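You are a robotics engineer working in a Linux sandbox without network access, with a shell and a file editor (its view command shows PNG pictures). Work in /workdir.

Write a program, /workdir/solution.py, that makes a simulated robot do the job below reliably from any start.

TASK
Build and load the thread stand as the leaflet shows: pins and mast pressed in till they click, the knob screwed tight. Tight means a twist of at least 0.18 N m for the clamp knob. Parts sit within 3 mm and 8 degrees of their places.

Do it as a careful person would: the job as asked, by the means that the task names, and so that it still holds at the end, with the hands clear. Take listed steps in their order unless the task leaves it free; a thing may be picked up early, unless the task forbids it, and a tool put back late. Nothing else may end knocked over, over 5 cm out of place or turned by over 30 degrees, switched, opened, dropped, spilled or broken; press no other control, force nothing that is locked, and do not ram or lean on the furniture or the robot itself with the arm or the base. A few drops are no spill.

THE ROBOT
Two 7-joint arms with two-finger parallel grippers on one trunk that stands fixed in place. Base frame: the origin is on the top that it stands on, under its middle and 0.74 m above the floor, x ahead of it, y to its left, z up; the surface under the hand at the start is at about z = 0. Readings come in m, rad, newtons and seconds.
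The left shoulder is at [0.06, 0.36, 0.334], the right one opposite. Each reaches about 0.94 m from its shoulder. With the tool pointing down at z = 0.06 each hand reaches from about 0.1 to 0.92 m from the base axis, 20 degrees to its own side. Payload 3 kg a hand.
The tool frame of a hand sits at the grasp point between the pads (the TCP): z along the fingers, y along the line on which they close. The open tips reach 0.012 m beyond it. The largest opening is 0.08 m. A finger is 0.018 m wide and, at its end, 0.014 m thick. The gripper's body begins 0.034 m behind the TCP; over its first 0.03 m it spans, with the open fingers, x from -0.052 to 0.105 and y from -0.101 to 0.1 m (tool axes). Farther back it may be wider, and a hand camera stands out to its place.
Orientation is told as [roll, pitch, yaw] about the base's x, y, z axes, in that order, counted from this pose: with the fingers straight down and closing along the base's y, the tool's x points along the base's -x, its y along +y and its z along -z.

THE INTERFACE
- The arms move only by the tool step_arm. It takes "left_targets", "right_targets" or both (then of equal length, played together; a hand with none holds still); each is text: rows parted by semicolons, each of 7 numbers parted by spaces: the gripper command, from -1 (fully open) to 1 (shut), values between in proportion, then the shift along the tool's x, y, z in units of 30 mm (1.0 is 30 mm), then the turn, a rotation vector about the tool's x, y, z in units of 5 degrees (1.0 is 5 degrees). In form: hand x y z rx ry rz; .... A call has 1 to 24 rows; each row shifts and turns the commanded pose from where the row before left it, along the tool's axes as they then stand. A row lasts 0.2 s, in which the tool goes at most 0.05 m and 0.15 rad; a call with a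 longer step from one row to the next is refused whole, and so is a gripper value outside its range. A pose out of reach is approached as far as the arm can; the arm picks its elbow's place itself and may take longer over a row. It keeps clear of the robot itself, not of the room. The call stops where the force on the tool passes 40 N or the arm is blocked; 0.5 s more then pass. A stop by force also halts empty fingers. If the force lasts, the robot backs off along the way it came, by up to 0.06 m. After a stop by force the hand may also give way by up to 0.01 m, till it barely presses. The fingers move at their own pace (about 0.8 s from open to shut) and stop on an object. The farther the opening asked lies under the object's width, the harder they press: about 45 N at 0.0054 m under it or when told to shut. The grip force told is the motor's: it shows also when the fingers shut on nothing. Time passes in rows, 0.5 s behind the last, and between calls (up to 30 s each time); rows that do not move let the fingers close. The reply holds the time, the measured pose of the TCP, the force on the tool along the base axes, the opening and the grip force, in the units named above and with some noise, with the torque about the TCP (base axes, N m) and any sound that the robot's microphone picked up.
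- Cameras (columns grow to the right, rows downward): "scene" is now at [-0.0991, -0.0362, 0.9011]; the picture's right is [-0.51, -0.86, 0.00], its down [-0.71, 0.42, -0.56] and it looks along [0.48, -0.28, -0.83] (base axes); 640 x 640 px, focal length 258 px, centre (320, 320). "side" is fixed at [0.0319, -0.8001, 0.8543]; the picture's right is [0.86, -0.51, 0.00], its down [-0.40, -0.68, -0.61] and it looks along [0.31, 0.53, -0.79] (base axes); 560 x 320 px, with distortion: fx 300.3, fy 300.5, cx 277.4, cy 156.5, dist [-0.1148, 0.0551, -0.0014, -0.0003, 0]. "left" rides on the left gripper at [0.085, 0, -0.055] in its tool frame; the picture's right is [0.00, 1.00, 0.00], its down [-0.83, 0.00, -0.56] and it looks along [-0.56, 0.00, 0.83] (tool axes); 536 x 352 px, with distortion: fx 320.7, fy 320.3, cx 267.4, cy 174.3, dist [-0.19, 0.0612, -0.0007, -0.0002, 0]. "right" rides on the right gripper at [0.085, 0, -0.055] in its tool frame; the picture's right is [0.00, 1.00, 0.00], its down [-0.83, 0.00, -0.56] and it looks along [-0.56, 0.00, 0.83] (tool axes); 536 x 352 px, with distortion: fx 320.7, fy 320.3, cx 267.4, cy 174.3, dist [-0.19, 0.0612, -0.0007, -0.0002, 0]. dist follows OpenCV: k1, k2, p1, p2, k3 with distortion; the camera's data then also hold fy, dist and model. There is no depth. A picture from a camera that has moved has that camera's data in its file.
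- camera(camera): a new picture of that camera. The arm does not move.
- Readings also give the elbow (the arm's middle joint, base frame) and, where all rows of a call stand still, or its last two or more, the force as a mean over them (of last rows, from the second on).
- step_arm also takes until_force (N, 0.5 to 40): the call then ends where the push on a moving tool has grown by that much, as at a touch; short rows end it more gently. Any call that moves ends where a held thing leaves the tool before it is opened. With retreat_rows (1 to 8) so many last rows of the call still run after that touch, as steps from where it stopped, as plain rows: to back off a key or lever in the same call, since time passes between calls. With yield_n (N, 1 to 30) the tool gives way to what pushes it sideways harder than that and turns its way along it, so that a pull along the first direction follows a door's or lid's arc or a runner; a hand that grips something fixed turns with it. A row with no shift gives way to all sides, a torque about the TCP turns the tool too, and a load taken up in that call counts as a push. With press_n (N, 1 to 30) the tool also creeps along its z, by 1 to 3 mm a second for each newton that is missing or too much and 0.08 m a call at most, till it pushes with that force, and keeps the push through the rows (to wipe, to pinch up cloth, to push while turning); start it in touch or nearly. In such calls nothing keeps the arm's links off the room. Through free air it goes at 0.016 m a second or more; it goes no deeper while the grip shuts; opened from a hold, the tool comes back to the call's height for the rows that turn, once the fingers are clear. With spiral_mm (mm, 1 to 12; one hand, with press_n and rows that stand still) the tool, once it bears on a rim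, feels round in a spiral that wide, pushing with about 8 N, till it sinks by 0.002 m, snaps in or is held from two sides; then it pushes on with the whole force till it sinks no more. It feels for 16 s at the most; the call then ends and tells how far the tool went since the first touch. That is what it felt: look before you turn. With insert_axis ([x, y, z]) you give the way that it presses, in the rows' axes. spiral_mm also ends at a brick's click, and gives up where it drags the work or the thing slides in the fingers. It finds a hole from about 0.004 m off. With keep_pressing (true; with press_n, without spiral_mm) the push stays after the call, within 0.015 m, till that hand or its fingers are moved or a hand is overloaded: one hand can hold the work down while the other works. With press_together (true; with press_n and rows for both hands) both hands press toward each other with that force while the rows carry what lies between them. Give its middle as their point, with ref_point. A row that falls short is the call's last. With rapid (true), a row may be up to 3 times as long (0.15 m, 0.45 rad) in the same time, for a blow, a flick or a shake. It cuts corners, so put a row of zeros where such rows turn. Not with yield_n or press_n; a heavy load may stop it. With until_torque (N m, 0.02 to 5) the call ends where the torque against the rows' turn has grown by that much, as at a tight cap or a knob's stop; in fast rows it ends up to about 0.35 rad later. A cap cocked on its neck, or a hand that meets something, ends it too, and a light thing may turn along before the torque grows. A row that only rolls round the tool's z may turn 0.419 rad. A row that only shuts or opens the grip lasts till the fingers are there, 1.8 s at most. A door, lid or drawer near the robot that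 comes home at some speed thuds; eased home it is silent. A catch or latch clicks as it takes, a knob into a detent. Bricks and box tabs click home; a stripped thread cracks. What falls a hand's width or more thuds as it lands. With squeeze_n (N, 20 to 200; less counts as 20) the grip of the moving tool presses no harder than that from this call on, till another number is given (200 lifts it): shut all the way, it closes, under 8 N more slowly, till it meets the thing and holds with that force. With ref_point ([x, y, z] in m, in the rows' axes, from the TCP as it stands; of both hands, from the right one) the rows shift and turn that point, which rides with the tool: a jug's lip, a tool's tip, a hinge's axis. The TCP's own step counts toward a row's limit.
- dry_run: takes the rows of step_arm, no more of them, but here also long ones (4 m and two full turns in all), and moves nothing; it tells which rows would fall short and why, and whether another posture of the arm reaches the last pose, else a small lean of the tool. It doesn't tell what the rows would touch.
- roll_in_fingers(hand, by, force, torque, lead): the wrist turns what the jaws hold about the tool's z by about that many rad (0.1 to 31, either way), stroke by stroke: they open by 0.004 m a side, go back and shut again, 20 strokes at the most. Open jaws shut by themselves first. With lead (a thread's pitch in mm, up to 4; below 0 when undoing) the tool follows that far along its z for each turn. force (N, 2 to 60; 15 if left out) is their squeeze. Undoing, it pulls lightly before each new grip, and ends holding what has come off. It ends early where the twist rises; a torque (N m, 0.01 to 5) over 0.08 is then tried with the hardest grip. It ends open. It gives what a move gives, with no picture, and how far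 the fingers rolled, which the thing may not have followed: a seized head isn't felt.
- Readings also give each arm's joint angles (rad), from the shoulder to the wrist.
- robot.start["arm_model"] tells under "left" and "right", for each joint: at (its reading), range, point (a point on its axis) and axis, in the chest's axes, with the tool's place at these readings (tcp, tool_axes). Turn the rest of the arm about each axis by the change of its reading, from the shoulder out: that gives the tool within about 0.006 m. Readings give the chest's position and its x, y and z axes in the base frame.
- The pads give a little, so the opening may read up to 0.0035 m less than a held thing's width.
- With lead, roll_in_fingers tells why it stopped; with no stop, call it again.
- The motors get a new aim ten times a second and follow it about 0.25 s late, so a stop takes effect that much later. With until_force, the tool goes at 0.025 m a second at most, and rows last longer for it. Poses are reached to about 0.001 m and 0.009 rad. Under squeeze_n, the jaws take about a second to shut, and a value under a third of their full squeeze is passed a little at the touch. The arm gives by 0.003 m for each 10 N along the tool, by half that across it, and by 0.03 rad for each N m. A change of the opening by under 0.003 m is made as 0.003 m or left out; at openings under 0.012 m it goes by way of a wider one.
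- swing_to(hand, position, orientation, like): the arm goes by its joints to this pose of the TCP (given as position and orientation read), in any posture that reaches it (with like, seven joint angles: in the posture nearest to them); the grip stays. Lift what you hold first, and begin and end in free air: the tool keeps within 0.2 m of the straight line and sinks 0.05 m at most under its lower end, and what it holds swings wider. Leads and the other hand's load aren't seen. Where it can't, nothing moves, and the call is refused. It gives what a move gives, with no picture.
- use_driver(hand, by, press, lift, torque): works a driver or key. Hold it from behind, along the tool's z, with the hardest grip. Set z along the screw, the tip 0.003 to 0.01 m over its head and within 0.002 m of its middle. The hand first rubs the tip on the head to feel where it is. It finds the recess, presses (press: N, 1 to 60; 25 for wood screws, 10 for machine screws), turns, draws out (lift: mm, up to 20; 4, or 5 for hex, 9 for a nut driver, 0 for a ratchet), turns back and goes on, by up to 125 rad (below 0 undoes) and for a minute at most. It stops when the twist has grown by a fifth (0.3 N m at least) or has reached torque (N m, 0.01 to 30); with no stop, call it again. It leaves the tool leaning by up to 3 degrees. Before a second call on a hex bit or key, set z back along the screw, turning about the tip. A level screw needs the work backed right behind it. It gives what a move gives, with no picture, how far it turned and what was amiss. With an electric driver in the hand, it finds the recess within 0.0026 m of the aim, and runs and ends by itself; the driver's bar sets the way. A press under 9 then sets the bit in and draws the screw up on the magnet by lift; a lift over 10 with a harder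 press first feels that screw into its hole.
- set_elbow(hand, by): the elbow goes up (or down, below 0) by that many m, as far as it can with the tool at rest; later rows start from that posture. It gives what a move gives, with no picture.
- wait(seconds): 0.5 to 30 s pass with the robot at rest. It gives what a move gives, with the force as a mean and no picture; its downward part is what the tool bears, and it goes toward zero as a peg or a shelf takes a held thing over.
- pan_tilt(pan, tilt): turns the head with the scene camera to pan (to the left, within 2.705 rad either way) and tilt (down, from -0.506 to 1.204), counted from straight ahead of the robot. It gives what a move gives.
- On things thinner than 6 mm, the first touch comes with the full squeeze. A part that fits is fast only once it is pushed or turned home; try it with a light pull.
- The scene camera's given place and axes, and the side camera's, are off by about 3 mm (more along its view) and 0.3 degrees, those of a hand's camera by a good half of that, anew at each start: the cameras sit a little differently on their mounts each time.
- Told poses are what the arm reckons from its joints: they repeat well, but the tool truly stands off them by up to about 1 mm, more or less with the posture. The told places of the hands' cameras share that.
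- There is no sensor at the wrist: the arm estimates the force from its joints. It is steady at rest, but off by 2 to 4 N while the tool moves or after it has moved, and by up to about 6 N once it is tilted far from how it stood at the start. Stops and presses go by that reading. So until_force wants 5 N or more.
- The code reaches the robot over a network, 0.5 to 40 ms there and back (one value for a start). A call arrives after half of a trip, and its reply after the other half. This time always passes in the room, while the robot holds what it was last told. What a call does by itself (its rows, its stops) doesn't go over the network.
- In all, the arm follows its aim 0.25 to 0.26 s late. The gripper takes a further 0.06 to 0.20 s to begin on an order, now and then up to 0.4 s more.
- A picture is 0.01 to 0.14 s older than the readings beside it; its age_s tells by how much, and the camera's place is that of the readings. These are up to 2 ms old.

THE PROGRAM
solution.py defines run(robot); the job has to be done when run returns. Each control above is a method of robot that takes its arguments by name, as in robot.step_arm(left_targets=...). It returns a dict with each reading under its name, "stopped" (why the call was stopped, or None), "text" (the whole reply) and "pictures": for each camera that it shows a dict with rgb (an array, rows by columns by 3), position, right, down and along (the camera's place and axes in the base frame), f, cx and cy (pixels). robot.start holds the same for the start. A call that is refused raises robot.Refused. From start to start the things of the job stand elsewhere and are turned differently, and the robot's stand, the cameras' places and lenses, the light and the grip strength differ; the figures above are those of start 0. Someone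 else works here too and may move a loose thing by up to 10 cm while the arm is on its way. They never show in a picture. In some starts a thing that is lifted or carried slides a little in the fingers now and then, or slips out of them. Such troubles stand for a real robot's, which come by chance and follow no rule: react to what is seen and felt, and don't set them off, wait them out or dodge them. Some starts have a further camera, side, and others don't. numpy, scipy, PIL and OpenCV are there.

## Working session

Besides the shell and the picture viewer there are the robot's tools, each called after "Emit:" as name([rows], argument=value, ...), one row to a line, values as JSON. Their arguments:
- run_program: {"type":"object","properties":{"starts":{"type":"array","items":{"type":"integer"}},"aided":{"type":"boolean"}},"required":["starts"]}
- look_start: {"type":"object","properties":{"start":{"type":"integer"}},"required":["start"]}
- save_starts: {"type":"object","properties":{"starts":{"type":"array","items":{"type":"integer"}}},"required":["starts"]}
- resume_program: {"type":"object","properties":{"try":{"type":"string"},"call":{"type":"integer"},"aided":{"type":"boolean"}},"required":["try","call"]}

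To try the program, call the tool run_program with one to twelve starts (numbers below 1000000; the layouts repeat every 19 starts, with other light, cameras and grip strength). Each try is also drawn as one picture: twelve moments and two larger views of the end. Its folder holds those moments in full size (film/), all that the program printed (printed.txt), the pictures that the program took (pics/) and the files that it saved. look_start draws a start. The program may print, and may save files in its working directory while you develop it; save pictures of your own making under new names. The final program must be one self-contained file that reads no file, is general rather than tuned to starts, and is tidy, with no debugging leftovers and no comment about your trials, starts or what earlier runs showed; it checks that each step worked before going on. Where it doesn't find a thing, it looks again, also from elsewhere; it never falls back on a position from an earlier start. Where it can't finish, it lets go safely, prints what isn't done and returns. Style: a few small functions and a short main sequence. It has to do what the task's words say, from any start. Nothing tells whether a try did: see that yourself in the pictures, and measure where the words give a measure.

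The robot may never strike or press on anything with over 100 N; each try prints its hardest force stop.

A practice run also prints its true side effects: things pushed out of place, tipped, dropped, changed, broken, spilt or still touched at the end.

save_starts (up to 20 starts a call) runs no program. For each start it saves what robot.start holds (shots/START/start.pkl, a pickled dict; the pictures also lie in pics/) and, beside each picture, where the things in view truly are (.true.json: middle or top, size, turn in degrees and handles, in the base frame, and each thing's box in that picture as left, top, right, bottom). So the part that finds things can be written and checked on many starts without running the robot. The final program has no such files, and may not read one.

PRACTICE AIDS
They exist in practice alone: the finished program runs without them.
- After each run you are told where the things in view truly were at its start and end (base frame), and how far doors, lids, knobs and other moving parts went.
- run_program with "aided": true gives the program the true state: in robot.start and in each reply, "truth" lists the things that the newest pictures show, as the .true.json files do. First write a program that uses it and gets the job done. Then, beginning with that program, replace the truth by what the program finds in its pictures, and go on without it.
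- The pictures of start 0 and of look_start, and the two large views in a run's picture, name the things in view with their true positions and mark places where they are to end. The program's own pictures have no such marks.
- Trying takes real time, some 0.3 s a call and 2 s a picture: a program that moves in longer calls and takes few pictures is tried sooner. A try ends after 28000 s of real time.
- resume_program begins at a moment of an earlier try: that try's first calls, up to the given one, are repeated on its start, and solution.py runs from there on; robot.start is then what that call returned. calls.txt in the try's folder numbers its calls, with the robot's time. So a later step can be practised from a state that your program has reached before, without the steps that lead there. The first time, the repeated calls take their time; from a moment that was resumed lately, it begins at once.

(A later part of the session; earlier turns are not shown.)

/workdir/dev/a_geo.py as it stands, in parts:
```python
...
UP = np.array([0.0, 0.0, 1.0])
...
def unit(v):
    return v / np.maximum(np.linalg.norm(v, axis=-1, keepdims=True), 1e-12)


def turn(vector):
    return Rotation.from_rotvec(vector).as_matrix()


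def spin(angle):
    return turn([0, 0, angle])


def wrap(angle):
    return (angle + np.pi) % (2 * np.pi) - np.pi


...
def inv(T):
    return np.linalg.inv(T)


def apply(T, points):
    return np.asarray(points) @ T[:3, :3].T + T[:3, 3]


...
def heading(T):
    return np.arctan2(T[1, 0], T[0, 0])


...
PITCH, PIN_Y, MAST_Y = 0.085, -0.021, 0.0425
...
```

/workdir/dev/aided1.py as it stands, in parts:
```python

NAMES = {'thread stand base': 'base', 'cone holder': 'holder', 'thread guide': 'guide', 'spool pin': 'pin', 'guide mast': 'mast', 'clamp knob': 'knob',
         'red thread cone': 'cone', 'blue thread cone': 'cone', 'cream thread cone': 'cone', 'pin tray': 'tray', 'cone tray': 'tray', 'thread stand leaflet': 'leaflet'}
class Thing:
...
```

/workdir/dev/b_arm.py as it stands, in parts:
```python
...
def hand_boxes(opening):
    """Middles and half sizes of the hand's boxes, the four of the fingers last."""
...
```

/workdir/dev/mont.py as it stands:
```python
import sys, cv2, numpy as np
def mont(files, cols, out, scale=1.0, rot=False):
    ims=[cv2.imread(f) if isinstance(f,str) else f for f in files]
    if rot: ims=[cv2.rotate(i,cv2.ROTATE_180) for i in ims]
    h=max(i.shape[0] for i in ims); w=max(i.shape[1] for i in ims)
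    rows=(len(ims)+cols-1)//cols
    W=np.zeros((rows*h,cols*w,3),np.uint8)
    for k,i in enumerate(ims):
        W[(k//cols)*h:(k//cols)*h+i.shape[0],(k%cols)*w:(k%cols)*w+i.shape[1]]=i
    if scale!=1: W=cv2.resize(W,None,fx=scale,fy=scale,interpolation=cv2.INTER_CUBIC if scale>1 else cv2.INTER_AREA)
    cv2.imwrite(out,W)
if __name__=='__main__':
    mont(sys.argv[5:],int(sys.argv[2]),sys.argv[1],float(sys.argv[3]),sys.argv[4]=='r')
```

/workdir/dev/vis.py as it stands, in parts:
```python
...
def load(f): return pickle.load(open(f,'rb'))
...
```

```bash
cd /workdir && head -40 runs/012_start100/printed.txt | cut -c1-200; echo; head -32 runs/012_start103/printed.txt | cut -c1-200; echo; head -32 runs/012_start104/printed.txt | cut -c1-200; ls runs/012_start100
```

```text
[   68] == pin 0 left cost 0.0322 pick [-1.18, 0.61, 0.08, -0.39, 0.0, 0.0] put [-0.97, 0.33, 0.09, -0.11, 0.0, 0.0]
[   85] grip 0.0099 37.9
[   87] up rel [0.0003, -0.0003, -0.0006] tilt 0 w 0.0099 
[   90] over rel [0.0003, 0.0003, -0.0006] tilt 0 w 0.0099 
[   92] down 0.0026
[   94] step_arm ['heard: snap']
[   94] press 12 [0.0007, -0.0009, -0.0005]
[   98] done [0.001, -0.0007, 0.0] 0
[   98] == pin 1 left cost 0.2473 pick [-1.23, 0.62, 0.08, 1.49, -0.0, 0.2] put [-1.17, 0.43, 0.09, 0.08, 0.0, 0.2]
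[  110] grip 0.0099 38.0
[  111] up rel [-0.001, 0.0005, 0.0006] tilt 0 w 0.0099 
[  114] step_arm ['stopped in row 13 (left hand): the held thing left the tool; the commanded pose is now the measured one']
[  114] over rel [-0.0404, 0.0064, 0.0452] tilt 2 w 0.0 stopped in row 13 (left hand): the held thing left the tool; the commanded pose is now the measured one
[  117] DROP {'name': 'spool pin', 'centre': [0.239, -0.037, 0.058], 'size': [0.01, 0.01, 0.092], 'yaw': -146.0, 'tilt': 0, 'foot_top_z': [0.012, 0.104]} tool [0.2408, -0.0069, 0.1402]
[  118] RETRY pin 1 dropped
[  118] == pin 2 left cost 0.4254 pick [-1.2, 0.68, 0.08, -0.11, -0.0, 0.4] put [-1.21, 0.55, 0.09, 0.65, -0.0, 0.4]
[  125] grip 0.0099 37.6
[  126] up rel [0.0001, 0.0003, -0.0007] tilt 0 w 0.0099 
[  130] over rel [0.0007, 0.0005, -0.0001] tilt 0 w 0.0099 
[  134] down 0.0036
[  135] step_arm ['heard: snap']
[  135] press 12 [0.0004, -0.001, -0.0005]
[  138] done [0.001, -0.0008, 0.0] 1
[  148] == holder 0 right cost 0.0042 pick [0.91, 0.55, 0.02, 0.05, 0.0, 0.0] put [1.18, 0.49, 0.07, 0.09, 0.0, 0.0]
[  161] grip 0.0292 37.2
[  162] up rel [-0.0007, -0.0002, 0.0] tilt 0 w 0.0292 
[  165] over rel [-0.0001, 0.0006, -0.0001] tilt 0 w 0.0292 
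[  172] down -0.0008
[  174] done [0.0, 0.001, -0.028] 0
[  174] == holder 1 right cost 0.4906 pick [1.15, 0.65, 0.03, -0.37, 0.0, 0.0] put [1.06, 0.37, 0.07, -0.31, 0.0, 0.0]
[  181] grip 0.0285 37.4
[  182] up rel [0.0001, 0.0002, -0.0012] tilt 0 w 0.0285 
[  185] over rel [-0.0004, 0.0007, -0.0012] tilt 0 w 0.0285 
[  196] down -0.0007
[  199] done [0.0, -0.001, -0.04] 0
[  207] == holder 2 left cost 1.3312 pick [-0.77, 0.33, 0.03, 0.51, 0.0, 0.6] put [-1.22, 0.59, 0.07, 0.66, 0.0, 0.6]
[  217] grip 0.029 38.4
[  218] up rel [0.0001, 0.0002, -0.0002] tilt 0 w 0.029 
[  223] over rel [-0.0001, -0.0003, -0.0009] tilt 0 w 0.029 
[  230] down -0.0006

[   66] == pin 0 left cost 0.0142 pick [-1.18, 0.61, 0.08, -0.39, 0.0, 0.0] put [-0.91, 0.37, 0.09, -0.09, 0.0, 0.0]
[   82] grip 0.0099 35.3
[   83] up rel [0.0004, -0.0002, -0.0004] tilt 0 w 0.0099 
[   86] over rel [0.0002, 0.0003, 0.0004] tilt 0 w 0.0099 
[   89] down 0.0053
[   90] step_arm ['heard: snap']
[   90] press 12 [0.0007, -0.0009, 0.0001]
[   93] done [0.0002, -0.0009, 0.0] 1
[   93] == pin 1 left cost 0.246 pick [-1.23, 0.62, 0.08, 1.49, -0.0, 0.2] put [-1.22, 0.4, 0.09, -0.04, 0.0, 0.2]
[  106] grip 0.0099 35.2
[  108] step_arm ['stopped in row 3 (left hand): the held thing left the tool; the commanded pose is now the measured one']
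[  108] up rel [-0.0083, 0.0003, 0.0399] tilt 0 w 0.0 stopped in row 3 (left hand): the held thing left the tool; the commanded pose is now the measured one
[  110] DROP {'name': 'spool pin', 'centre': [0.23, -0.205, 0.05], 'size': [0.01, 0.01, 0.092], 'yaw': -87.0, 'tilt': 0, 'foot_top_z': [0.004, 0.096]} tool [0.2294, -0.2054, 0.1206]
[  112] RETRY pin 1 the left arm did not get there (out of reach)
[  112] dry left left hand would fall short: row 1, 2, 3, 4, 5, 6, 7 (row 1: the arm would meet the other arm; short by 0.008 m and 0.209 rad; another posture of the a
[  116] RETRY pin 2 the left arm did not get there (out of reach)
[  116] == holder 0 left cost 0.0329 pick [-0.61, 0.45, 0.02, 1.01, 0.0, 0.0] put [-0.91, 0.37, 0.07, -0.09, 0.0, 0.0]
[  127] grip 0.0298 35.1
[  128] up rel [0.0001, -0.0001, 0.0005] tilt 0 w 0.0298 
[  131] over rel [0.0005, 0.0002, 0.0009] tilt 1 w 0.0298 
[  137] down -0.0006
[  140] done [0.0, 0.0, -0.028] 0
[  147] == holder 1 right cost 0.7394 pick [1.15, 0.65, 0.03, -0.37, 0.0, 0.0] put [1.08, 0.48, 0.07, 0.02, 0.0, 0.0]
[  160] grip 0.0282 35.2
[  161] up rel [-0.0002, 0.0005, 0.0005] tilt 0 w 0.0282 
[  164] over rel [0.0005, -0.0001, 0.0011] tilt 0 w 0.0282 
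[  170] down 0.0028
[  172] done [0.001, 0.0, 0.002] 0
[  172] RETRY holder 2 no grasp for holder (2 options)
[  172] == cone 0 right cost 0.2524 pick [1.2, 0.73, 0.08, 0.11, 0.0, 0.0] put [1.08, 0.49, 0.1, 0.02, 0.0, 0.0]
[  184] grip 0.0442 20.4
[  185] up rel [0.0004, 0.0, -0.0007] tilt 0 w 0.0442 

[   69] == pin 0 right cost 0.486 pick [-0.47, 0.31, 0.08, -0.7, 0.0, 0.2] put [0.7, 0.37, 0.09, -0.05, -0.0, 0.2]
[   78] grip 0.0101 42.2
[   80] step_arm ['stopped in row 3 (right hand): the held thing left the tool; the commanded pose is now the measured one']
[   80] up rel [-0.0094, 0.0018, 0.0388] tilt 1 w 0.0 stopped in row 3 (right hand): the held thing left the tool; the commanded pose is now the measured one
[   82] DROP {'name': 'spool pin', 'centre': [0.295, -0.484, 0.05], 'size': [0.01, 0.01, 0.092], 'yaw': -101.0, 'tilt': 0, 'foot_top_z': [0.004, 0.096]} tool [0.2939, -0.4842, 0.12]
[   84] RETRY pin 0 dropped
[   84] == pin 1 right cost 1.3936 pick [-0.52, 0.29, 0.08, 0.14, -0.0, -0.2] put [0.77, 0.32, 0.09, 1.97, -0.0, -0.2]
[   96] grip 0.0101 42.4
[   97] up rel [0.0001, -0.0001, 0.0001] tilt 0 w 0.0101 
[  104] over rel [-0.0001, 0.0004, -0.0001] tilt 0 w 0.0097 
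[  109] down 0.0101
[  113] step_arm ['the right tool went since the first touch: [0.0003, -0.0009, -0.0048]', 'heard: snap', 'stopped in row 5 (right hand): it sank and bears again, or is held from two sides; the comman
[  113] spiral [0.0011, -0.0009, 0.0003]
[  115] done [0.0011, -0.0008, 0.0] 1
[  115] == pin 2 right cost 1.5255 pick [-0.6, 0.29, 0.08, -0.83, -0.0, 0.4] put [1.19, 0.32, 0.09, -0.55, 0.0, 0.4]
[  131] grip 0.0101 42.1
[  132] up rel [-0.0003, 0.0004, 0.0002] tilt 0 w 0.0101 
[  136] over rel [0.0001, 0.0007, -0.0005] tilt 0 w 0.0101 
[  139] down 0.0101
[  148] step_arm ['the right tool went since the first touch: [0.0005, -0.0005, -0.0045]', 'heard: snap', 'stopped in row 5 (right hand): it sank and bears again, or is held from two sides; the comman
[  148] spiral [0.0002, -0.0004, 0.0007]
[  151] done [0.0003, -0.0006, 0.001] 1
[  160] == holder 0 left cost 0.47 pick [-1.12, 0.48, 0.03, -0.45, 0.0, 0.4] put [-1.21, 0.63, 0.07, 0.81, 0.0, 0.4]
[  177] grip 0.0295 41.3
[  178] up rel [0.0002, -0.0004, -0.001] tilt 0 w 0.0295 
[  182] over rel [-0.0003, -0.0002, -0.0] tilt 0 w 0.0295 
[  187] down 0.0018
[  190] done [0.0, 0.001, -0.028] 0
[  190] == holder 1 left cost 1.0559 pick [-0.81, 0.6, 0.03, 0.81, 0.0, 0.4] put [-1.24, 0.63, 0.07, 0.58, -0.0, 0.4]
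[  201] grip 0.0292 42.2
[  202] up rel [0.0004, -0.0002, 0.0003] tilt 0 w 0.0292 
[  204] over rel [0.0005, 0.0002, 0.0009] tilt 0 w 0.0292 
calls.txt
calls_full.txt
film
film.png
k001_survey.pkl
k002_survey.pkl
k003_calib.pkl
k004_calib.pkl
k005_calib.pkl
k006_calib.pkl
k007_survey.pkl
k008_survey.pkl
k009_calib.pkl
k010_calib.pkl
k011_calib.pkl
k012_calib.pkl
k013_pre_pin.pkl
k014_up_pin.pkl
k015_over_pin.pkl
k016_done_pin.pkl
k017_pre_pin.pkl
k018_up_pin.pkl
k019_over_pin.pkl
k020_drop_pin.pkl
k021_dropb_pin.pkl
k022_pre_pin.pkl
k023_up_pin.pkl
k024_over_pin.pkl
k025_done_pin.pkl
k026_pre_holder.pkl
k027_up_holder.pkl
k028_over_holder.pkl
k029_done_holder.pkl
k030_pre_holder.pkl
k031_up_holder.pkl
k032_over_holder.pkl
k033_done_holder.pkl
k034_pre_holder.pkl
k035_up_holder.pkl
k036_over_holder.pkl
k037_done_holder.pkl
k038_pre_cone.pkl
k039_up_cone.pkl
k040_over_cone.pkl
k041_done_cone.pkl
k042_pre_cone.pkl
k043_up_cone.pkl
k044_over_cone.pkl
k045_done_cone.pkl
k046_pre_cone.pkl
k047_up_cone.pkl
k048_over_cone.pkl
k049_done_cone.pkl
k050_pre_mast.pkl
k051_up_mast.pkl
k052_over_mast.pkl
k053_done_mast.pkl
k054_pre_knob.pkl
k055_up_knob.pkl
k056_over_knob.pkl
k057_done_knob.pkl
pics
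printed.txt
solution.py
```

```bash
cd /workdir && cat > dev/kv.py <<'EOF'
import sys, pickle, cv2, numpy as np, glob
sys.path.insert(0,'/workdir/dev')
from mont import mont
def kload(f):
    d = pickle.load(open(f,'rb')); d['pic']['rgb'] = cv2.imdecode(d['pic']['rgb'], 1); return d
if __name__=='__main__':
    out, cols, scale = sys.argv[1], int(sys.argv[2]), float(sys.argv[3])
    ims=[]
    for f in sys.argv[4:]:
        im = kload(f)['pic']['rgb'][:,:,::-1].copy()
        im = cv2.rotate(im, cv2.ROTATE_180)
        cv2.putText(im, f.split('/')[-2][-8:]+' '+f.split('/')[-1][:-4], (3,12), 0, 0.4, (0,0,255), 1)
        ims.append(im)
    mont(ims, cols, out, scale)
EOF
python3 dev/kv.py v/a.png 3 1 runs/012_start100/k00[1278]*.pkl runs/012_start100/k02[01]*.pkl runs/012_start102/k00[1278]*.pkl runs/012_start102/k*drop*.pkl
```

```text
(no output)
```

View /workdir/v/a.png

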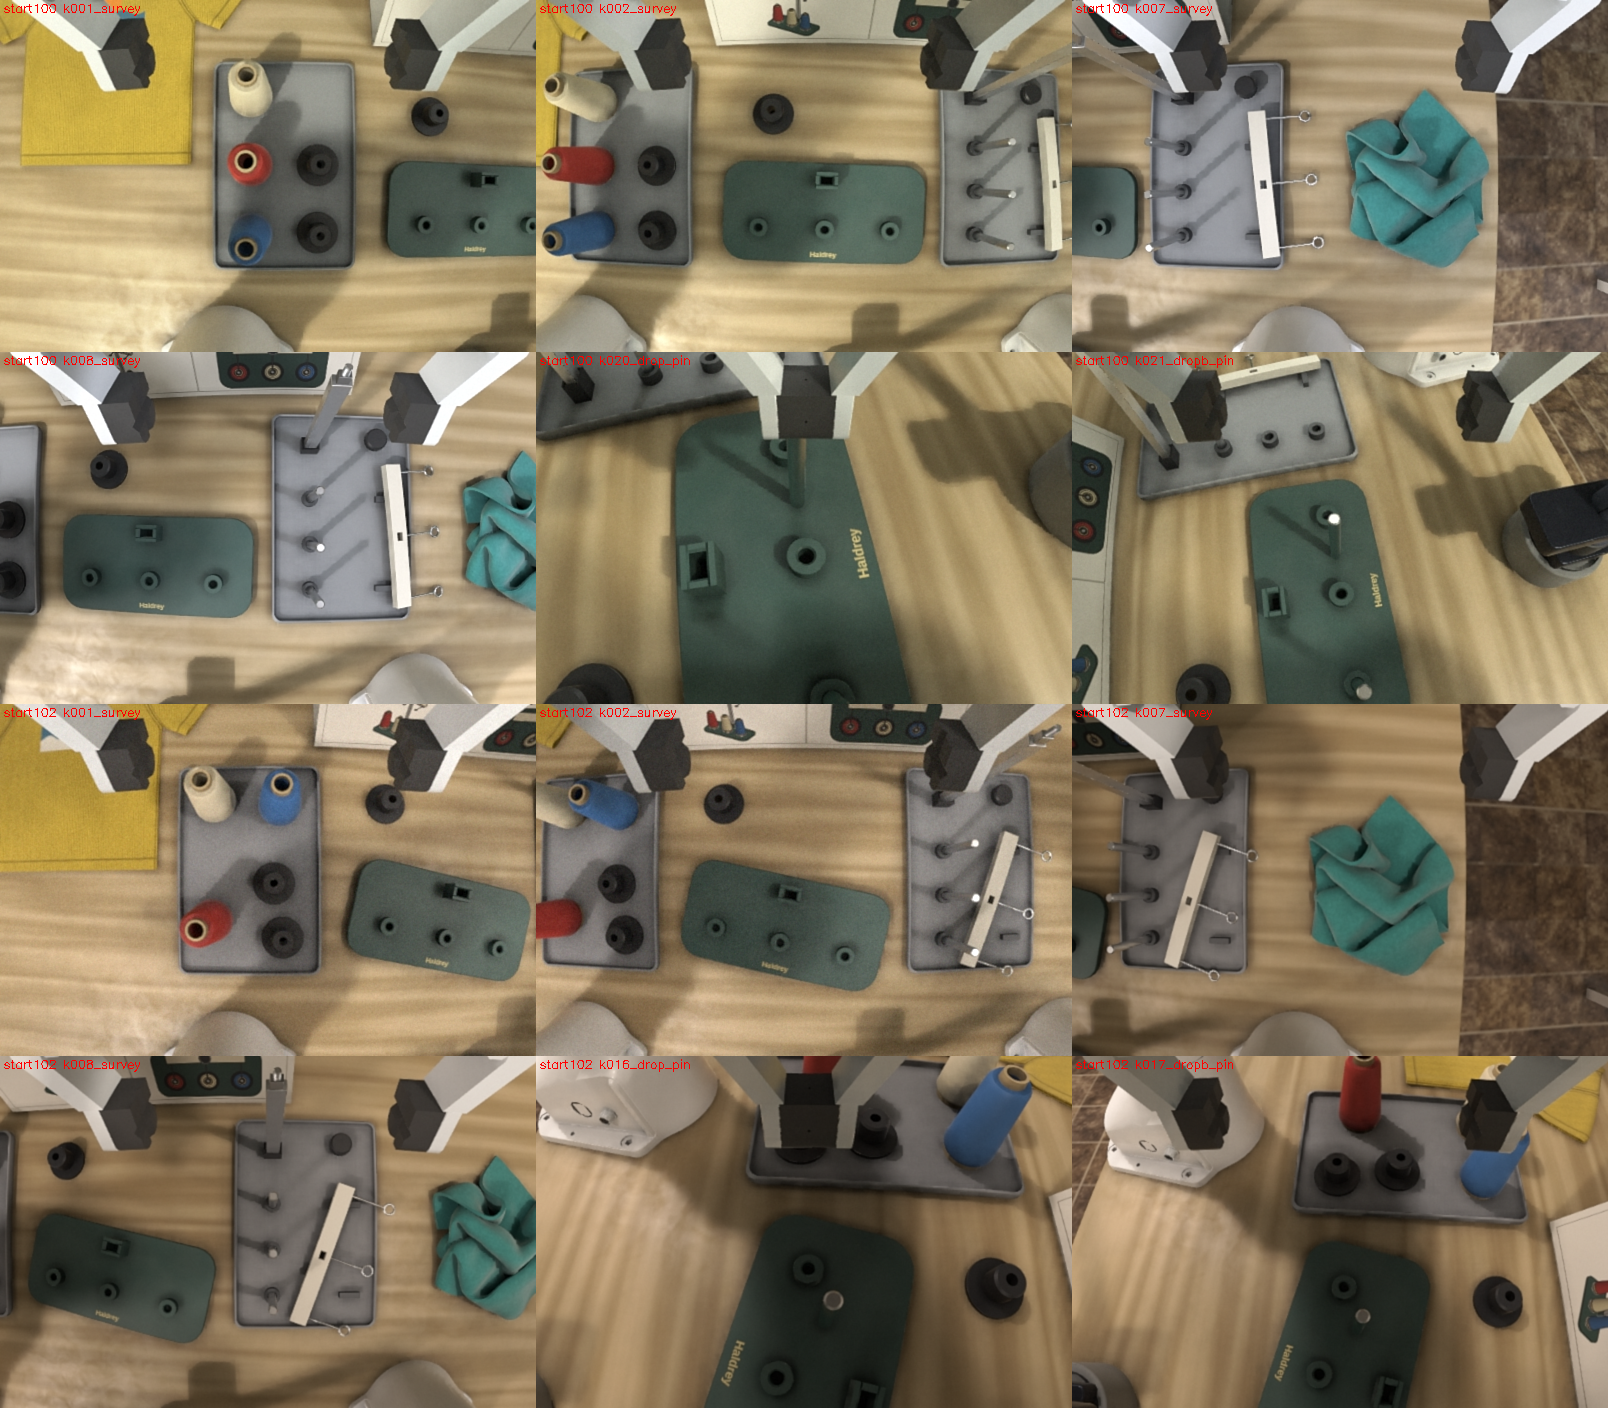

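```bash
cd /workdir && awk '$1>104 && $1<117' runs/012_start103/calls_full.txt | cut -c1-420; python3 - <<'EOF'
import pickle
d=pickle.load(open('shots/0/start.pkl','rb'))
print(d.keys()); print(d['arm_model']['left']); print({k:(v if k!='rgb' else v.shape) for k,v in d['pictures']['left'].items()})
EOF
```

```text
104.3 step_arm left {} [0.2298, -0.2047, 0.1098] [0.003, 0.199, -0.524] [-0.1, 4.1, -2.9] 0.032 0.0 [1.025, 0.52, 0.237, 1.946, 0.014, 0.841, 0.707] [0.1612, 0.156, 0.568] []
105.4 step_arm left {} [0.2302, -0.2053, 0.0809] [0.002, 0.199, -0.524] [-0.2, 2.6, -1.3] 0.032 0.2 [1.054, 0.576, 0.204, 1.937, 0.024, 0.791, 0.695] [0.1641, 0.143, 0.5549] []
106.5 step_arm left {'squeeze_n': 200} [0.2301, -0.2052, 0.0808] [0.002, 0.199, -0.524] [-0.1, 2.4, -0.9] 0.0099 35.2 [1.054, 0.576, 0.204, 1.937, 0.023, 0.791, 0.695] [0.1641, 0.143, 0.5549] []
107.7 step_arm left {} [0.2294, -0.2054, 0.1207] [0.003, 0.199, -0.524] [-0.6, 3.6, -2.4] 0.0 27.8 [1.045, 0.499, 0.216, 1.943, 0.033, 0.862, 0.696] [0.156, 0.159, 0.5731] ['stopped in row 3 (left hand): the held thing left the tool; the commanded pose is now the measured one']
110.2 wait left {'seconds': 2} [0.2294, -0.2054, 0.1206] [0.002, 0.199, -0.524] [-0.6, 3.6, -2.3] 0.0 27.0 [1.045, 0.499, 0.216, 1.943, 0.033, 0.862, 0.696] [0.156, 0.159, 0.5731] []
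111.6 step_arm left {} [0.2298, -0.2056, 0.2282] [0.007, 0.197, -0.52] [0.3, 2.2, -1.8] 0.08 0.1 [1.023, 0.328, 0.241, 1.892, 0.056, 1.082, 0.707] [0.1361, 0.1978, 0.6068] []
114.2 step_arm left {} [0.2298, -0.2056, 0.2281] [0.007, 0.197, -0.52] [0.2, 2.2, -1.8] 0.08 0.0 [1.023, 0.328, 0.241, 1.892, 0.056, 1.082, 0.707] [0.1361, 0.1978, 0.6068] []
116.5 step_arm left {} [0.3037, 0.0573, 0.2464] [0.049, 0.124, -0.122] [-0.6, 1.9, -2.4] 0.08 0.1 [0.784, -0.293, 0.093, 2.602, 0.091, 0.958, 0.686] [0.0459, 0.3641, 0.6599] []
dict_keys(['stopped', 'text', 'time', 'left_position', 'left_orientation', 'left_force', 'left_wrist_torque', 'left_gripper_width', 'left_gripper_force', 'left_joint angles', 'left_elbow', 'right_position', 'right_orientation', 'right_force', 'right_wrist_torque', 'right_gripper_width', 'right_gripper_force', 'right_joint angles', 'right_elbow', 'chest position', 'chest axes', 'head pan, tilt', 'pictures', 'arm_model'])
{'at': [0.61872, 0.54419, 0.06039, 1.44321, -0.03421, 1.15506, 0.68469], 'range': [[-2.86234, 2.86234], [-1.72788, 1.72788], [-2.86234, 2.86234], [0.10472, 3.03687], [-2.86234, 2.86234], [-0.57596, 3.12414], [-3.64774, 2.07694]], 'point': [[0.06, 0.36, 0.0], [0.06, 0.36, 0.0], [0.1933, 0.2651, 0.2704], [0.2478, 0.2202, 0.2278], [0.5476, -0.0207, 0.1482], [0.5476, -0.0207, 0.1482], [0.6158, -0.0764, 0.0412]], 'axis': [[0.0, 0.0, -1.0], [0.5801, 0.8146, 0.0], [-0.4217, 0.3003, -0.8556], [0.6211, 0.7831, -0.0312], [-0.7089, 0.5783, 0.4037], [0.6321, 0.7749, 0.0], [-0.0001, 0.0001, 1.0]], 'slides': [False, False, False, False, False, False, False], 'tcp': [0.6158, -0.0764, -0.0588], 'tool_axes': [[-1.0, -0.0005, -0.0001], [-0.0005, 1.0, -0.0001], [0.0001, -0.0001, -1.0]]}
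{'position': array([ 0.5309, -0.0755,  0.3298]), 'right': array([-8.e-04,  1.e+00, -8.e-04]), 'down': array([0.8266, 0.001 , 0.5628]), 'along': array([ 5.628e-01, -2.000e-04, -8.266e-01]), 'f': 320.7, 'cx': 267.4, 'cy': 174.3, 'fy': 320.3, 'dist': array([-0.19  ,  0.0612, -0.0007, -0.0002,  0.    ]), 'model': 'radial', 'age_s': 0.033, 'rgb': (352, 536, 3)}
```

```bash
cd /workdir && python3 dev/mont.py v/a.png 3 0.8 n shots/3/pics/*scene.png shots/9/pics/*scene.png shots/14/pics/*scene.png; ls shots/3/pics
```

```text
000_left.json
000_left.png
000_left.true.json
000_right.json
000_right.png
000_right.true.json
000_scene.json
000_scene.png
000_scene.true.json
000_side.json
000_side.png
000_side.true.json
```

View /workdir/v/a.png

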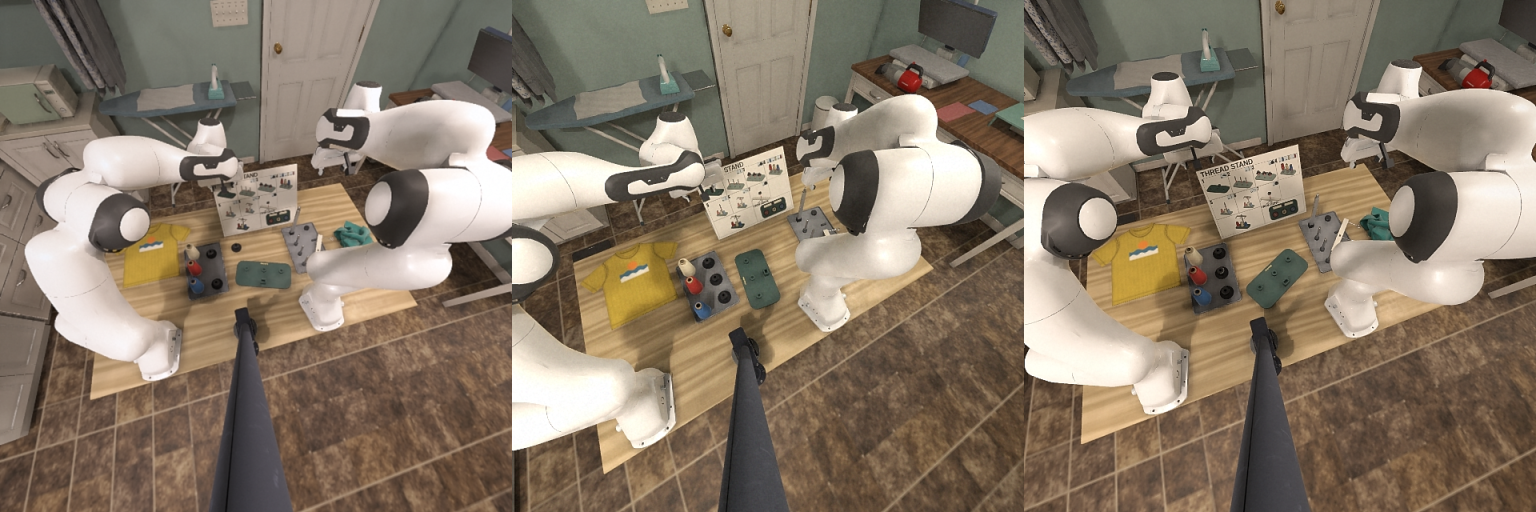

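```bash
cd /workdir
cat > dev/c_shape.py <<'EOF'


# ---------------------------------------------------------------- shapes of the things

def loop(hx, hy, z, at=(0, 0), corner=0.0):
    """A level rectangle with rounded corners."""
    k = 8 if corner else 1
    a = (np.arange(4 * k) + 0.5) * np.pi / 2 / k
    rim = np.c_[np.cos(a), np.sin(a)]
    xy = np.sign(rim) * [hx - corner, hy - corner] + corner * rim / np.cos(np.pi / 4 / k) + at
    return np.c_[xy, np.full(4 * k, z)]


def ring(r, z, at=(0, 0)):
    return loop(r, r, z, at, r)


def drum(r0, r1, z0, z1, at=(0, 0)):
    return ring(r0, z0, at), ring(r1, z1, at)


def block(hx, hy, z0, z1, at=(0, 0), corner=0.0):
    return loop(hx, hy, z0, at, corner), loop(hx, hy, z1, at, corner)


class Shape:
    """Convex solids, each between two loops, and lines drawn on them; kept as points along their edges."""

    def __init__(self, solids, lines=(), spots=(), pitch=0.003):
        self.planes, self.spots, edges = [], np.reshape(spots, (-1, 3)), []
        for low, high in solids:
            sides = unit(np.cross(np.roll(low, -1, 0) - low, high - low))
            faces = np.vstack([sides, UP, -UP])
            self.planes.append(np.c_[faces, (faces * np.vstack([low, high[0], low[0]])).sum(1)])
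            for i in range(len(low)):
                edges += [(low[i - 1], low[i], sides[i - 1], -UP, True), (high[i - 1], high[i], sides[i - 1], UP, True),
                          (low[i], high[i], sides[i - 1], sides[i], len(low) == 4)]
        for line in lines:
            face = UP if line[0, 2] > 0 else -UP
            edges += [(line[i - 1], line[i], face, face, True) for i in range(len(line))]
        rows = []
        for a, b, one, other, sharp in edges:
            length = np.linalg.norm(b - a)
            n = max(1, round(length / pitch))
            rows += [[*(a + (b - a) * (i + 0.5) / n), *(b - a) / length, *one, *other, sharp, length / n] for i in range(n)]
        rows = np.array(rows)
        self.points, self.along, self.one, self.other = np.split(rows[:, :12], 4, axis=1)
        self.sharp, self.length = rows[:, 12] > 0, rows[:, 13]
        self.middle = (self.points.min(0) + self.points.max(0)) / 2
        self.radius = np.linalg.norm(self.points - self.middle, axis=1).max()

    def hides(self, points, eye):
        """Which of the points the solids hide from the eye, all in the shape's own frame."""
        hidden = np.zeros(len(points), bool)
        near = np.linalg.norm(np.cross(unit(points - eye), self.middle - eye), axis=1) < self.radius
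        for planes in self.planes if near.any() else ():
            start = points[near] @ planes[:, :3].T - planes[:, 3] + 0.0002
            slope = (eye - points[near]) @ planes[:, :3].T + 1e-12
            enter = np.where(slope < 0, -start / slope, 0).max(1)
            leave = np.where(slope > 0, -start / slope, 1).min(1)
            hidden[near] |= np.maximum(enter, 0) < np.minimum(leave, 1)
        return hidden

    def outline(self, eye):
        """Indices of the edge points that show from the eye."""
        sight = eye - self.points
        one, other = (sight * self.one).sum(1) > 0, (sight * self.other).sum(1) > 0
        drawn = np.flatnonzero((one != other) | (one & other & self.sharp))
        return drawn[~self.hides(self.points[drawn], eye)]


BOSSES = [(x, PIN_Y) for x in (-PITCH, 0, PITCH)]
SLEEVES = [(x, 0.045) for x in (-0.095, -0.035, 0.025)]
TRAY = [block(0.14, 0.095, 0, 0.004, corner=0.01)]
TRAY_LINES = [loop(0.14, 0.095, 0.012, corner=0.01)]
SHAPES = {
    'base': Shape([block(0.135, 0.0665, 0, 0.012, corner=0.025), block(0.014, 0.0105, 0.012, 0.038, (0, MAST_Y))]
                  + [drum(0.012, 0.012, 0.012, 0.024, at) for at in BOSSES],
                  [loop(0.0085, 0.0055, 0.038, (0, MAST_Y))] + [ring(0.0055, 0.024, at) for at in BOSSES],
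                  [(x, y, 0.012) for x in (-0.11, -0.045, 0.045, 0.11) for y in (-0.04, 0.04)]),
    'cone tray': Shape(TRAY, TRAY_LINES, [(x, y, 0.004) for x in (-0.12, -0.045, 0.045, 0.12) for y in (-0.07, 0, 0.07)], 0.006),
    'pin tray': Shape(TRAY + [drum(0.01, 0.01, 0.004, 0.012, at) for at in SLEEVES] + [block(0.008, 0.011, 0.004, 0.024, (0.095, 0.045))],
                      TRAY_LINES, [(x, y, 0.004) for x in (-0.12, -0.06, 0, 0.06, 0.12) for y in (0, 0.07)], 0.006),
    'pin': Shape([drum(0.005, 0.005, 0, 0.092)]),
    'holder': Shape([drum(0.0275, 0.0275, 0, 0.005), drum(0.01425, 0.01425, 0.005, 0.03)], [ring(0.0055, 0.03), ring(0.0055, 0)],
                    ring(0.021, 0.005)[::4]),
    'cone': Shape([drum(0.0275, 0.0215, 0, 0.08), drum(0.0215, 0.0135, 0.08, 0.09), drum(0.0135, 0.0135, 0.09, 0.096)], [ring(0.01, 0.096)],
                  ring(0.018, 0.08)[::4]),
    'mast': Shape([block(0.008, 0.005, 0, 0.2), block(0.005, 0.0035, 0.2, 0.211), drum(0.003, 0.003, 0.211, 0.222)]),
    'guide': Shape([block(0.095, 0.011, 0, 0.012)],
                   [loop(0.0055, 0.004, 0.012)] + [line for x in (-PITCH, 0, PITCH) for line in
                                                   (ring(0.006, 0.006, (x, -0.0635))[::2], loop(0.0008, 0.023, 0.006, (x, -0.034)))],
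                   [(x, 0, 0.012) for x in (-0.08, -0.06, -0.04, -0.02, 0.02, 0.04, 0.06, 0.08)]),
    'knob': Shape([drum(0.015, 0.015, 0, 0.018)], spots=ring(0.009, 0.018)[::4]),
}
EOF
cat > dev/e_see.py <<'EOF'


# ---------------------------------------------------------------- seeing

def sample(image, uv):
    uv = np.asarray(uv, np.float32)
    return cv2.remap(image, uv[..., 0], uv[..., 1], cv2.INTER_LINEAR)


def nudge(values):
    return pose(values[:3], turn(values[3:]))


class View:
    """A picture of a hand's camera, with its gradients and the part of it that the fingers leave free."""

    def __init__(self, picture, arm):
        self.picture, self.arm, self.tool = picture, arm, arm.pose
        self.told = pose(picture['position'], np.column_stack([picture[k] for k in ('right', 'down', 'along')]))
        self.image = cv2.GaussianBlur(picture['rgb'].astype(np.float32), (0, 0), 0.7)
        self.dx, self.dy = (cv2.Sobel(self.image, -1, *d, scale=1 / 8) for d in ((1, 0), (0, 1)))
        self.free = np.zeros(self.image.shape[:2], np.float32)
        self.free[3:-3, 3:-3] = 1
        corners = np.array([(x, y, z) for x in (-1, 1) for y in (-1, 1) for z in (-1, 1)])
        for middle, half in list(zip(*hand_boxes(arm.width)))[-4:]:
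            uv = self.project(apply(inv(self.told) @ self.tool, middle + corners * (half + 0.002)))
            cv2.fillConvexPoly(self.free, cv2.convexHull(uv.round().astype(np.int32)), 0)
        xx, xy, yy = (cv2.GaussianBlur((a * b).mean(2), (0, 0), 0.6)
                      for a, b in ((self.dx, self.dx), (self.dx, self.dy), (self.dy, self.dy)))
        faint = 0.5 + 0.025 * cv2.GaussianBlur(self.image.mean(2), (0, 0), 2)
        self.grain = np.dstack([xx - yy, 2 * xy]) * (self.free / (xx + yy + faint ** 2))[..., None]

    @property
    def pose(self):
        return self.told @ self.arm.mount

    def project(self, points):
        """Pixels of points given in the camera's frame."""
        k1, k2, p1, p2, k3 = self.picture['dist']
        depth = np.maximum(points[..., 2], 0.005)
        x, y = points[..., 0] / depth, points[..., 1] / depth
        r = x * x + y * y
        gain = 1 + r * (k1 + r * (k2 + r * k3)) + 2 * p1 * y + 2 * p2 * x
        return np.stack([self.picture['f'] * (x * gain + p2 * r) + self.picture['cx'],
                         self.picture['fy'] * (y * gain + p1 * r) + self.picture['cy']], -1)

    def edges(self, shape, T, others=()):
        """The shape's edge points that show at pose T, their normals in the picture and their lengths in pixels."""
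        eye, M = self.pose[:3, 3], inv(self.pose) @ T
        i = shape.outline(apply(inv(T), eye))
        for other, where in others:
            i = i[~other.hides(apply(inv(where) @ T, shape.points[i]), apply(inv(where), eye))]
        along = (self.project(apply(M, shape.points[i] + 1e-4 * shape.along[i])) - self.project(apply(M, shape.points[i]))) / 1e-4
        return shape.points[i], unit(along)[:, ::-1] * [1, -1], np.linalg.norm(along, axis=1) * shape.length[i]

    def agreement(self, uv, normals, grain=None):
        """1 where a clear edge runs across the normals, 0 on plain ground, -1 where one runs along them."""
        doubled = np.c_[normals[:, 0] ** 2 - normals[:, 1] ** 2, 2 * normals[:, 0] * normals[:, 1]]
        return (sample(self.grain if grain is None else grain, uv) * doubled[:, None]).sum(2)

    def nearest_edge(self, uv, normals, reach):
        """How far along each normal the likeliest edge lies, and how well it agrees."""
        steps = np.arange(-2.5 * reach - 0.5, 2.5 * reach + 0.6, 0.5)
        at = uv[:, None] + steps[:, None] * normals[:, None]
        slope = np.linalg.norm(sample(self.dx, at) * normals[:, None, :1] + sample(self.dy, at) * normals[:, None, 1:], axis=2)
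        before, here, after = slope[:, :-2], slope[:, 1:-1], slope[:, 2:]
        merit = ((here > before) & (here >= after)) * self.agreement(at[:, 1:-1], normals).clip(0) * np.exp(-0.5 * (steps[1:-1] / reach) ** 2)
        best = np.arange(len(uv)), merit.argmax(1)
        peak = 0.25 * (before - after)[best] / np.minimum((before - 2 * here + after)[best], -1e-6)
        return steps[1:-1][best[1]] + peak.clip(-0.5, 0.5), merit[best]


def fit(shape, views, T, slack, others=(), reaches=(4, 3, 2, 1.5, 1, 1), about=None, mount_slack=0.0):
    """Draws the shape's edges onto those in the views.

    `slack` bounds the shift and turn in the frame `about`, `mount_slack` those of the camera on its mount.
    Returns the pose, the share of its edges that was found, their length in pixels, and the camera's correction."""
    about = pose(T[:3, 3]) if about is None else about
    scale = np.r_[slack, np.broadcast_to(mount_slack, 6)]
    free = np.flatnonzero(scale)
    x = np.zeros(12)

    def place(x):
        return about @ nudge(x[:6] * scale[:6]) @ inv(about) @ T, nudge(x[6:] * scale[6:])

    def pixels(view, points, x):
        where, mount = place(x)
        return view.project(apply(inv(view.pose @ mount) @ where, points))

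    for reach in reaches:
        normal, pull, found, shown = np.eye(len(free)), -x[free], 0.0, 1e-9
        for view in views:
            points, normals, lengths = view.edges(shape, place(x)[0], others)
            if len(points):
                uv = pixels(view, points, x)
                offset, merit = view.nearest_edge(uv, normals, reach)
                lengths = lengths * (sample(view.free, uv[None])[0] > 0.99)
                J = np.column_stack([((pixels(view, points, x + 0.01 * np.eye(12)[k]) - uv) * normals).sum(1) / 0.01 for k in free])
                weighted = J.T * merit * np.minimum(lengths, 3) / 4
                normal, pull = normal + weighted @ J, pull + weighted @ offset
                found, shown = found + lengths @ merit, shown + lengths.sum()
        x[free] += np.linalg.solve(normal, pull)
    return place(x)[0], found / shown, shown, place(x)[1]
EOF
cat > dev/vt.py <<'EOF'
import sys, glob, pickle, time
import numpy as np, cv2
sys.path.insert(0,'/workdir/dev')
for m in ('a_geo','b_arm','c_shape','e_see'): exec(open('/workdir/dev/%s.py'%m).read())
from kv import kload
from mont import mont
KIND = {'thread stand base': 'base', 'cone holder': 'holder', 'thread guide': 'guide', 'spool pin': 'pin', 'guide mast': 'mast', 'clamp knob': 'knob',
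         'red thread cone': 'cone', 'blue thread cone': 'cone', 'cream thread cone': 'cone', 'pin tray': 'pin tray', 'cone tray': 'cone tray', 'thread stand leaflet': 'leaflet'}
def tpose(t):
    k = KIND[t['name']]; c, a = np.array(t['centre']), np.radians(t['yaw'])
    if k == 'guide': return pose(c - 0.006 * UP + spin(a) @ [0, 0.030, 0], spin(a))
    if 'tray' in k: return pose([c[0], c[1], 0], spin(wrap(2*(a + np.pi / 2))/2))
    if k == 'leaflet': return pose([c[0] - 0.0965, c[1], 0], spin(a + np.pi / 2))
    return pose(c - {'base':.019,'pin':.046,'holder':.015,'cone':.048,'mast':.111,'knob':.009}[k] * UP, spin(a))
class FakeArm:
    def __init__(s, side): s.side = side; s.mount = np.eye(4)
def getview(f, arms):
    d = kload(f); a = arms[d['side']]; a.pose, a.width = d['tool'], d['width']
    v = View(d['pic'], a); v.d = d; v.f = f
    v.truth = [(KIND[t['name']], tpose(t), t) for t in d['truth'] or [] if t['name'] in KIND]
    return v
def newarms(): return {s: FakeArm(s) for s in ('left','right')}
def overlay(v, items, z=3, crop=None, gamma=0.6, rot=True):
    im = (255*(v.picture['rgb'][:,:,::-1]/255.)**gamma).astype(np.uint8)
    im = cv2.resize(im, None, fx=z, fy=z, interpolation=cv2.INTER_CUBIC)
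    allp=[]
    for shape, T, *c in items:
        p, n, l = v.edges(shape, T)
        if not len(p): continue
        uv = v.project(apply(inv(v.pose) @ T, p)); ok = sample(v.free, uv[None])[0] > .99
        for q in (uv[ok] + .5) * z - .5:
            im[int(round(q[1])), int(round(q[0]))] = c[0] if c else (0,0,255); allp.append(q)
            if z<=2: im[int(round(q[1]))+1, int(round(q[0]))] = c[0] if c else (0,0,255)
    if crop and allp:
        allp=np.array(allp); c=((allp.min(0)+allp.max(0))/2).astype(int); w,h=crop
        x0=int(np.clip(c[0]-w//2,0,im.shape[1]-w)); y0=int(np.clip(c[1]-h//2,0,im.shape[0]-h)); im=im[y0:y0+h,x0:x0+w]
    return cv2.rotate(im, cv2.ROTATE_180) if rot else im
MS = np.r_[[.002]*3,[.003]*3]
FLAT = np.array([.01,.01,0,0,0,.1])
def calibrate(run, arms, quiet=False):
    vs = [getview(f, arms) for f in sorted(glob.glob(run+'/k*_calib.pkl')+glob.glob(run+'/k*_survey.pkl'))]
    B0 = [T for v in vs for k,T,t in v.truth if k=='base'][0]
    out={}
    for s,a in arms.items():
        mine=[v for v in vs if v.arm is a]
        T,sc,n,m = fit(SHAPES['base'], mine, B0, FLAT, reaches=(6,6,4,3,2,1.5,1,1), mount_slack=MS)
        a.mount = a.mount @ m; out[s]=T
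        if not quiet: print(run[-8:], s, 'err mm', ((T-B0)[:3,3]*1e3).round(1), 'deg %.1f'%np.degrees(wrap(heading(T)-heading(B0))), 'score %.2f'%sc, int(n), 'mount', (m[:3,3]*1e3).round(1), np.degrees(Rotation.from_matrix(m[:3,:3]).as_rotvec()).round(2))
    return vs,out
RUNS = ['runs/011_start1']+sorted(glob.glob('runs/012_start*'))
EOF
cat > dev/t1.py <<'EOF'
from vt import *
for run in RUNS:
    t=time.time(); arms=newarms(); vs,B=calibrate(run,arms)
print(time.time()-t)
ims=[overlay(v,[(SHAPES['base'],B[v.arm.side])],z=2) for v in vs if 'calib' in v.f][1:7:2]
ims.append(overlay(vs[7],[(SHAPES[k],T) for k,T,t in vs[7].truth if k in SHAPES],z=2))
mont(ims,2,'v/a.png',0.85)
EOF
python3 dev/t1.py
```

```text
1_start1 left err mm [-1.2 -0.6  0. ] deg 0.4 score 0.57 8995 mount [-0.6  0.6 -2.3] [-0.02  0.33 -0.01]
1_start1 right err mm [-0.9 -0.6  0. ] deg 0.3 score 0.56 9783 mount [ 0.6  1.2 -2.7] [ 0.08  0.01 -0.24]
start100 left err mm [-0.3  0.3  0. ] deg 0.2 score 0.58 9486 mount [-0.1 -0.3 -2.3] [0.01 0.19 0.07]
start100 right err mm [0.2 0.3 0. ] deg 0.2 score 0.59 9093 mount [ 1.4  0.5 -2.6] [ 0.07 -0.24 -0.15]
start101 left err mm [-0.4  0.6  0. ] deg -0.3 score 0.51 9276 mount [-2.   1.6 -4.5] [0.15 0.38 0.07]
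start101 right err mm [-0.9  0.7  0. ] deg -0.0 score 0.56 8560 mount [ 0.5  1.5 -2.7] [-0.13 -0.04 -0.15]
start102 left err mm [0.7 0.3 0. ] deg -0.2 score 0.55 9688 mount [ 0.5  0.1 -0.5] [ 0.1   0.29 -0.03]
start102 right err mm [0.4 0.2 0. ] deg -0.3 score 0.57 9103 mount [ 1.7  1.3 -1.8] [-0.07  0.05 -0.53]
start103 left err mm [-0.2 -1.2  0. ] deg -0.1 score 0.50 9421 mount [ 0.6 -1.   0.6] [-0.22  0.16  0.04]
start103 right err mm [ 0.  -1.2  0. ] deg 0.2 score 0.56 8652 mount [-2.2  0.6 -4. ] [-0.01 -0.26 -0.17]
start104 left err mm [ 0.2 -1.9  0. ] deg 0.1 score 0.57 8181 mount [-1.2  0.8 -1.6] [-0.31  0.22 -0.15]
start104 right err mm [ 0.6 -1.8  0. ] deg 0.1 score 0.61 8921 mount [ 0.2  0.7 -3.9] [0.12 0.08 0.26]
start105 left err mm [ 0.4 -0.5  0. ] deg 0.2 score 0.59 9496 mount [ 0.2  0.1 -6.8] [ 0.05  0.14 -0.14]
start105 right err mm [ 0.2 -0.5  0. ] deg 0.1 score 0.60 9458 mount [ 0.   0.7 -4. ] [-0.17 -0.09 -0.02]
0.5949244499206543
```

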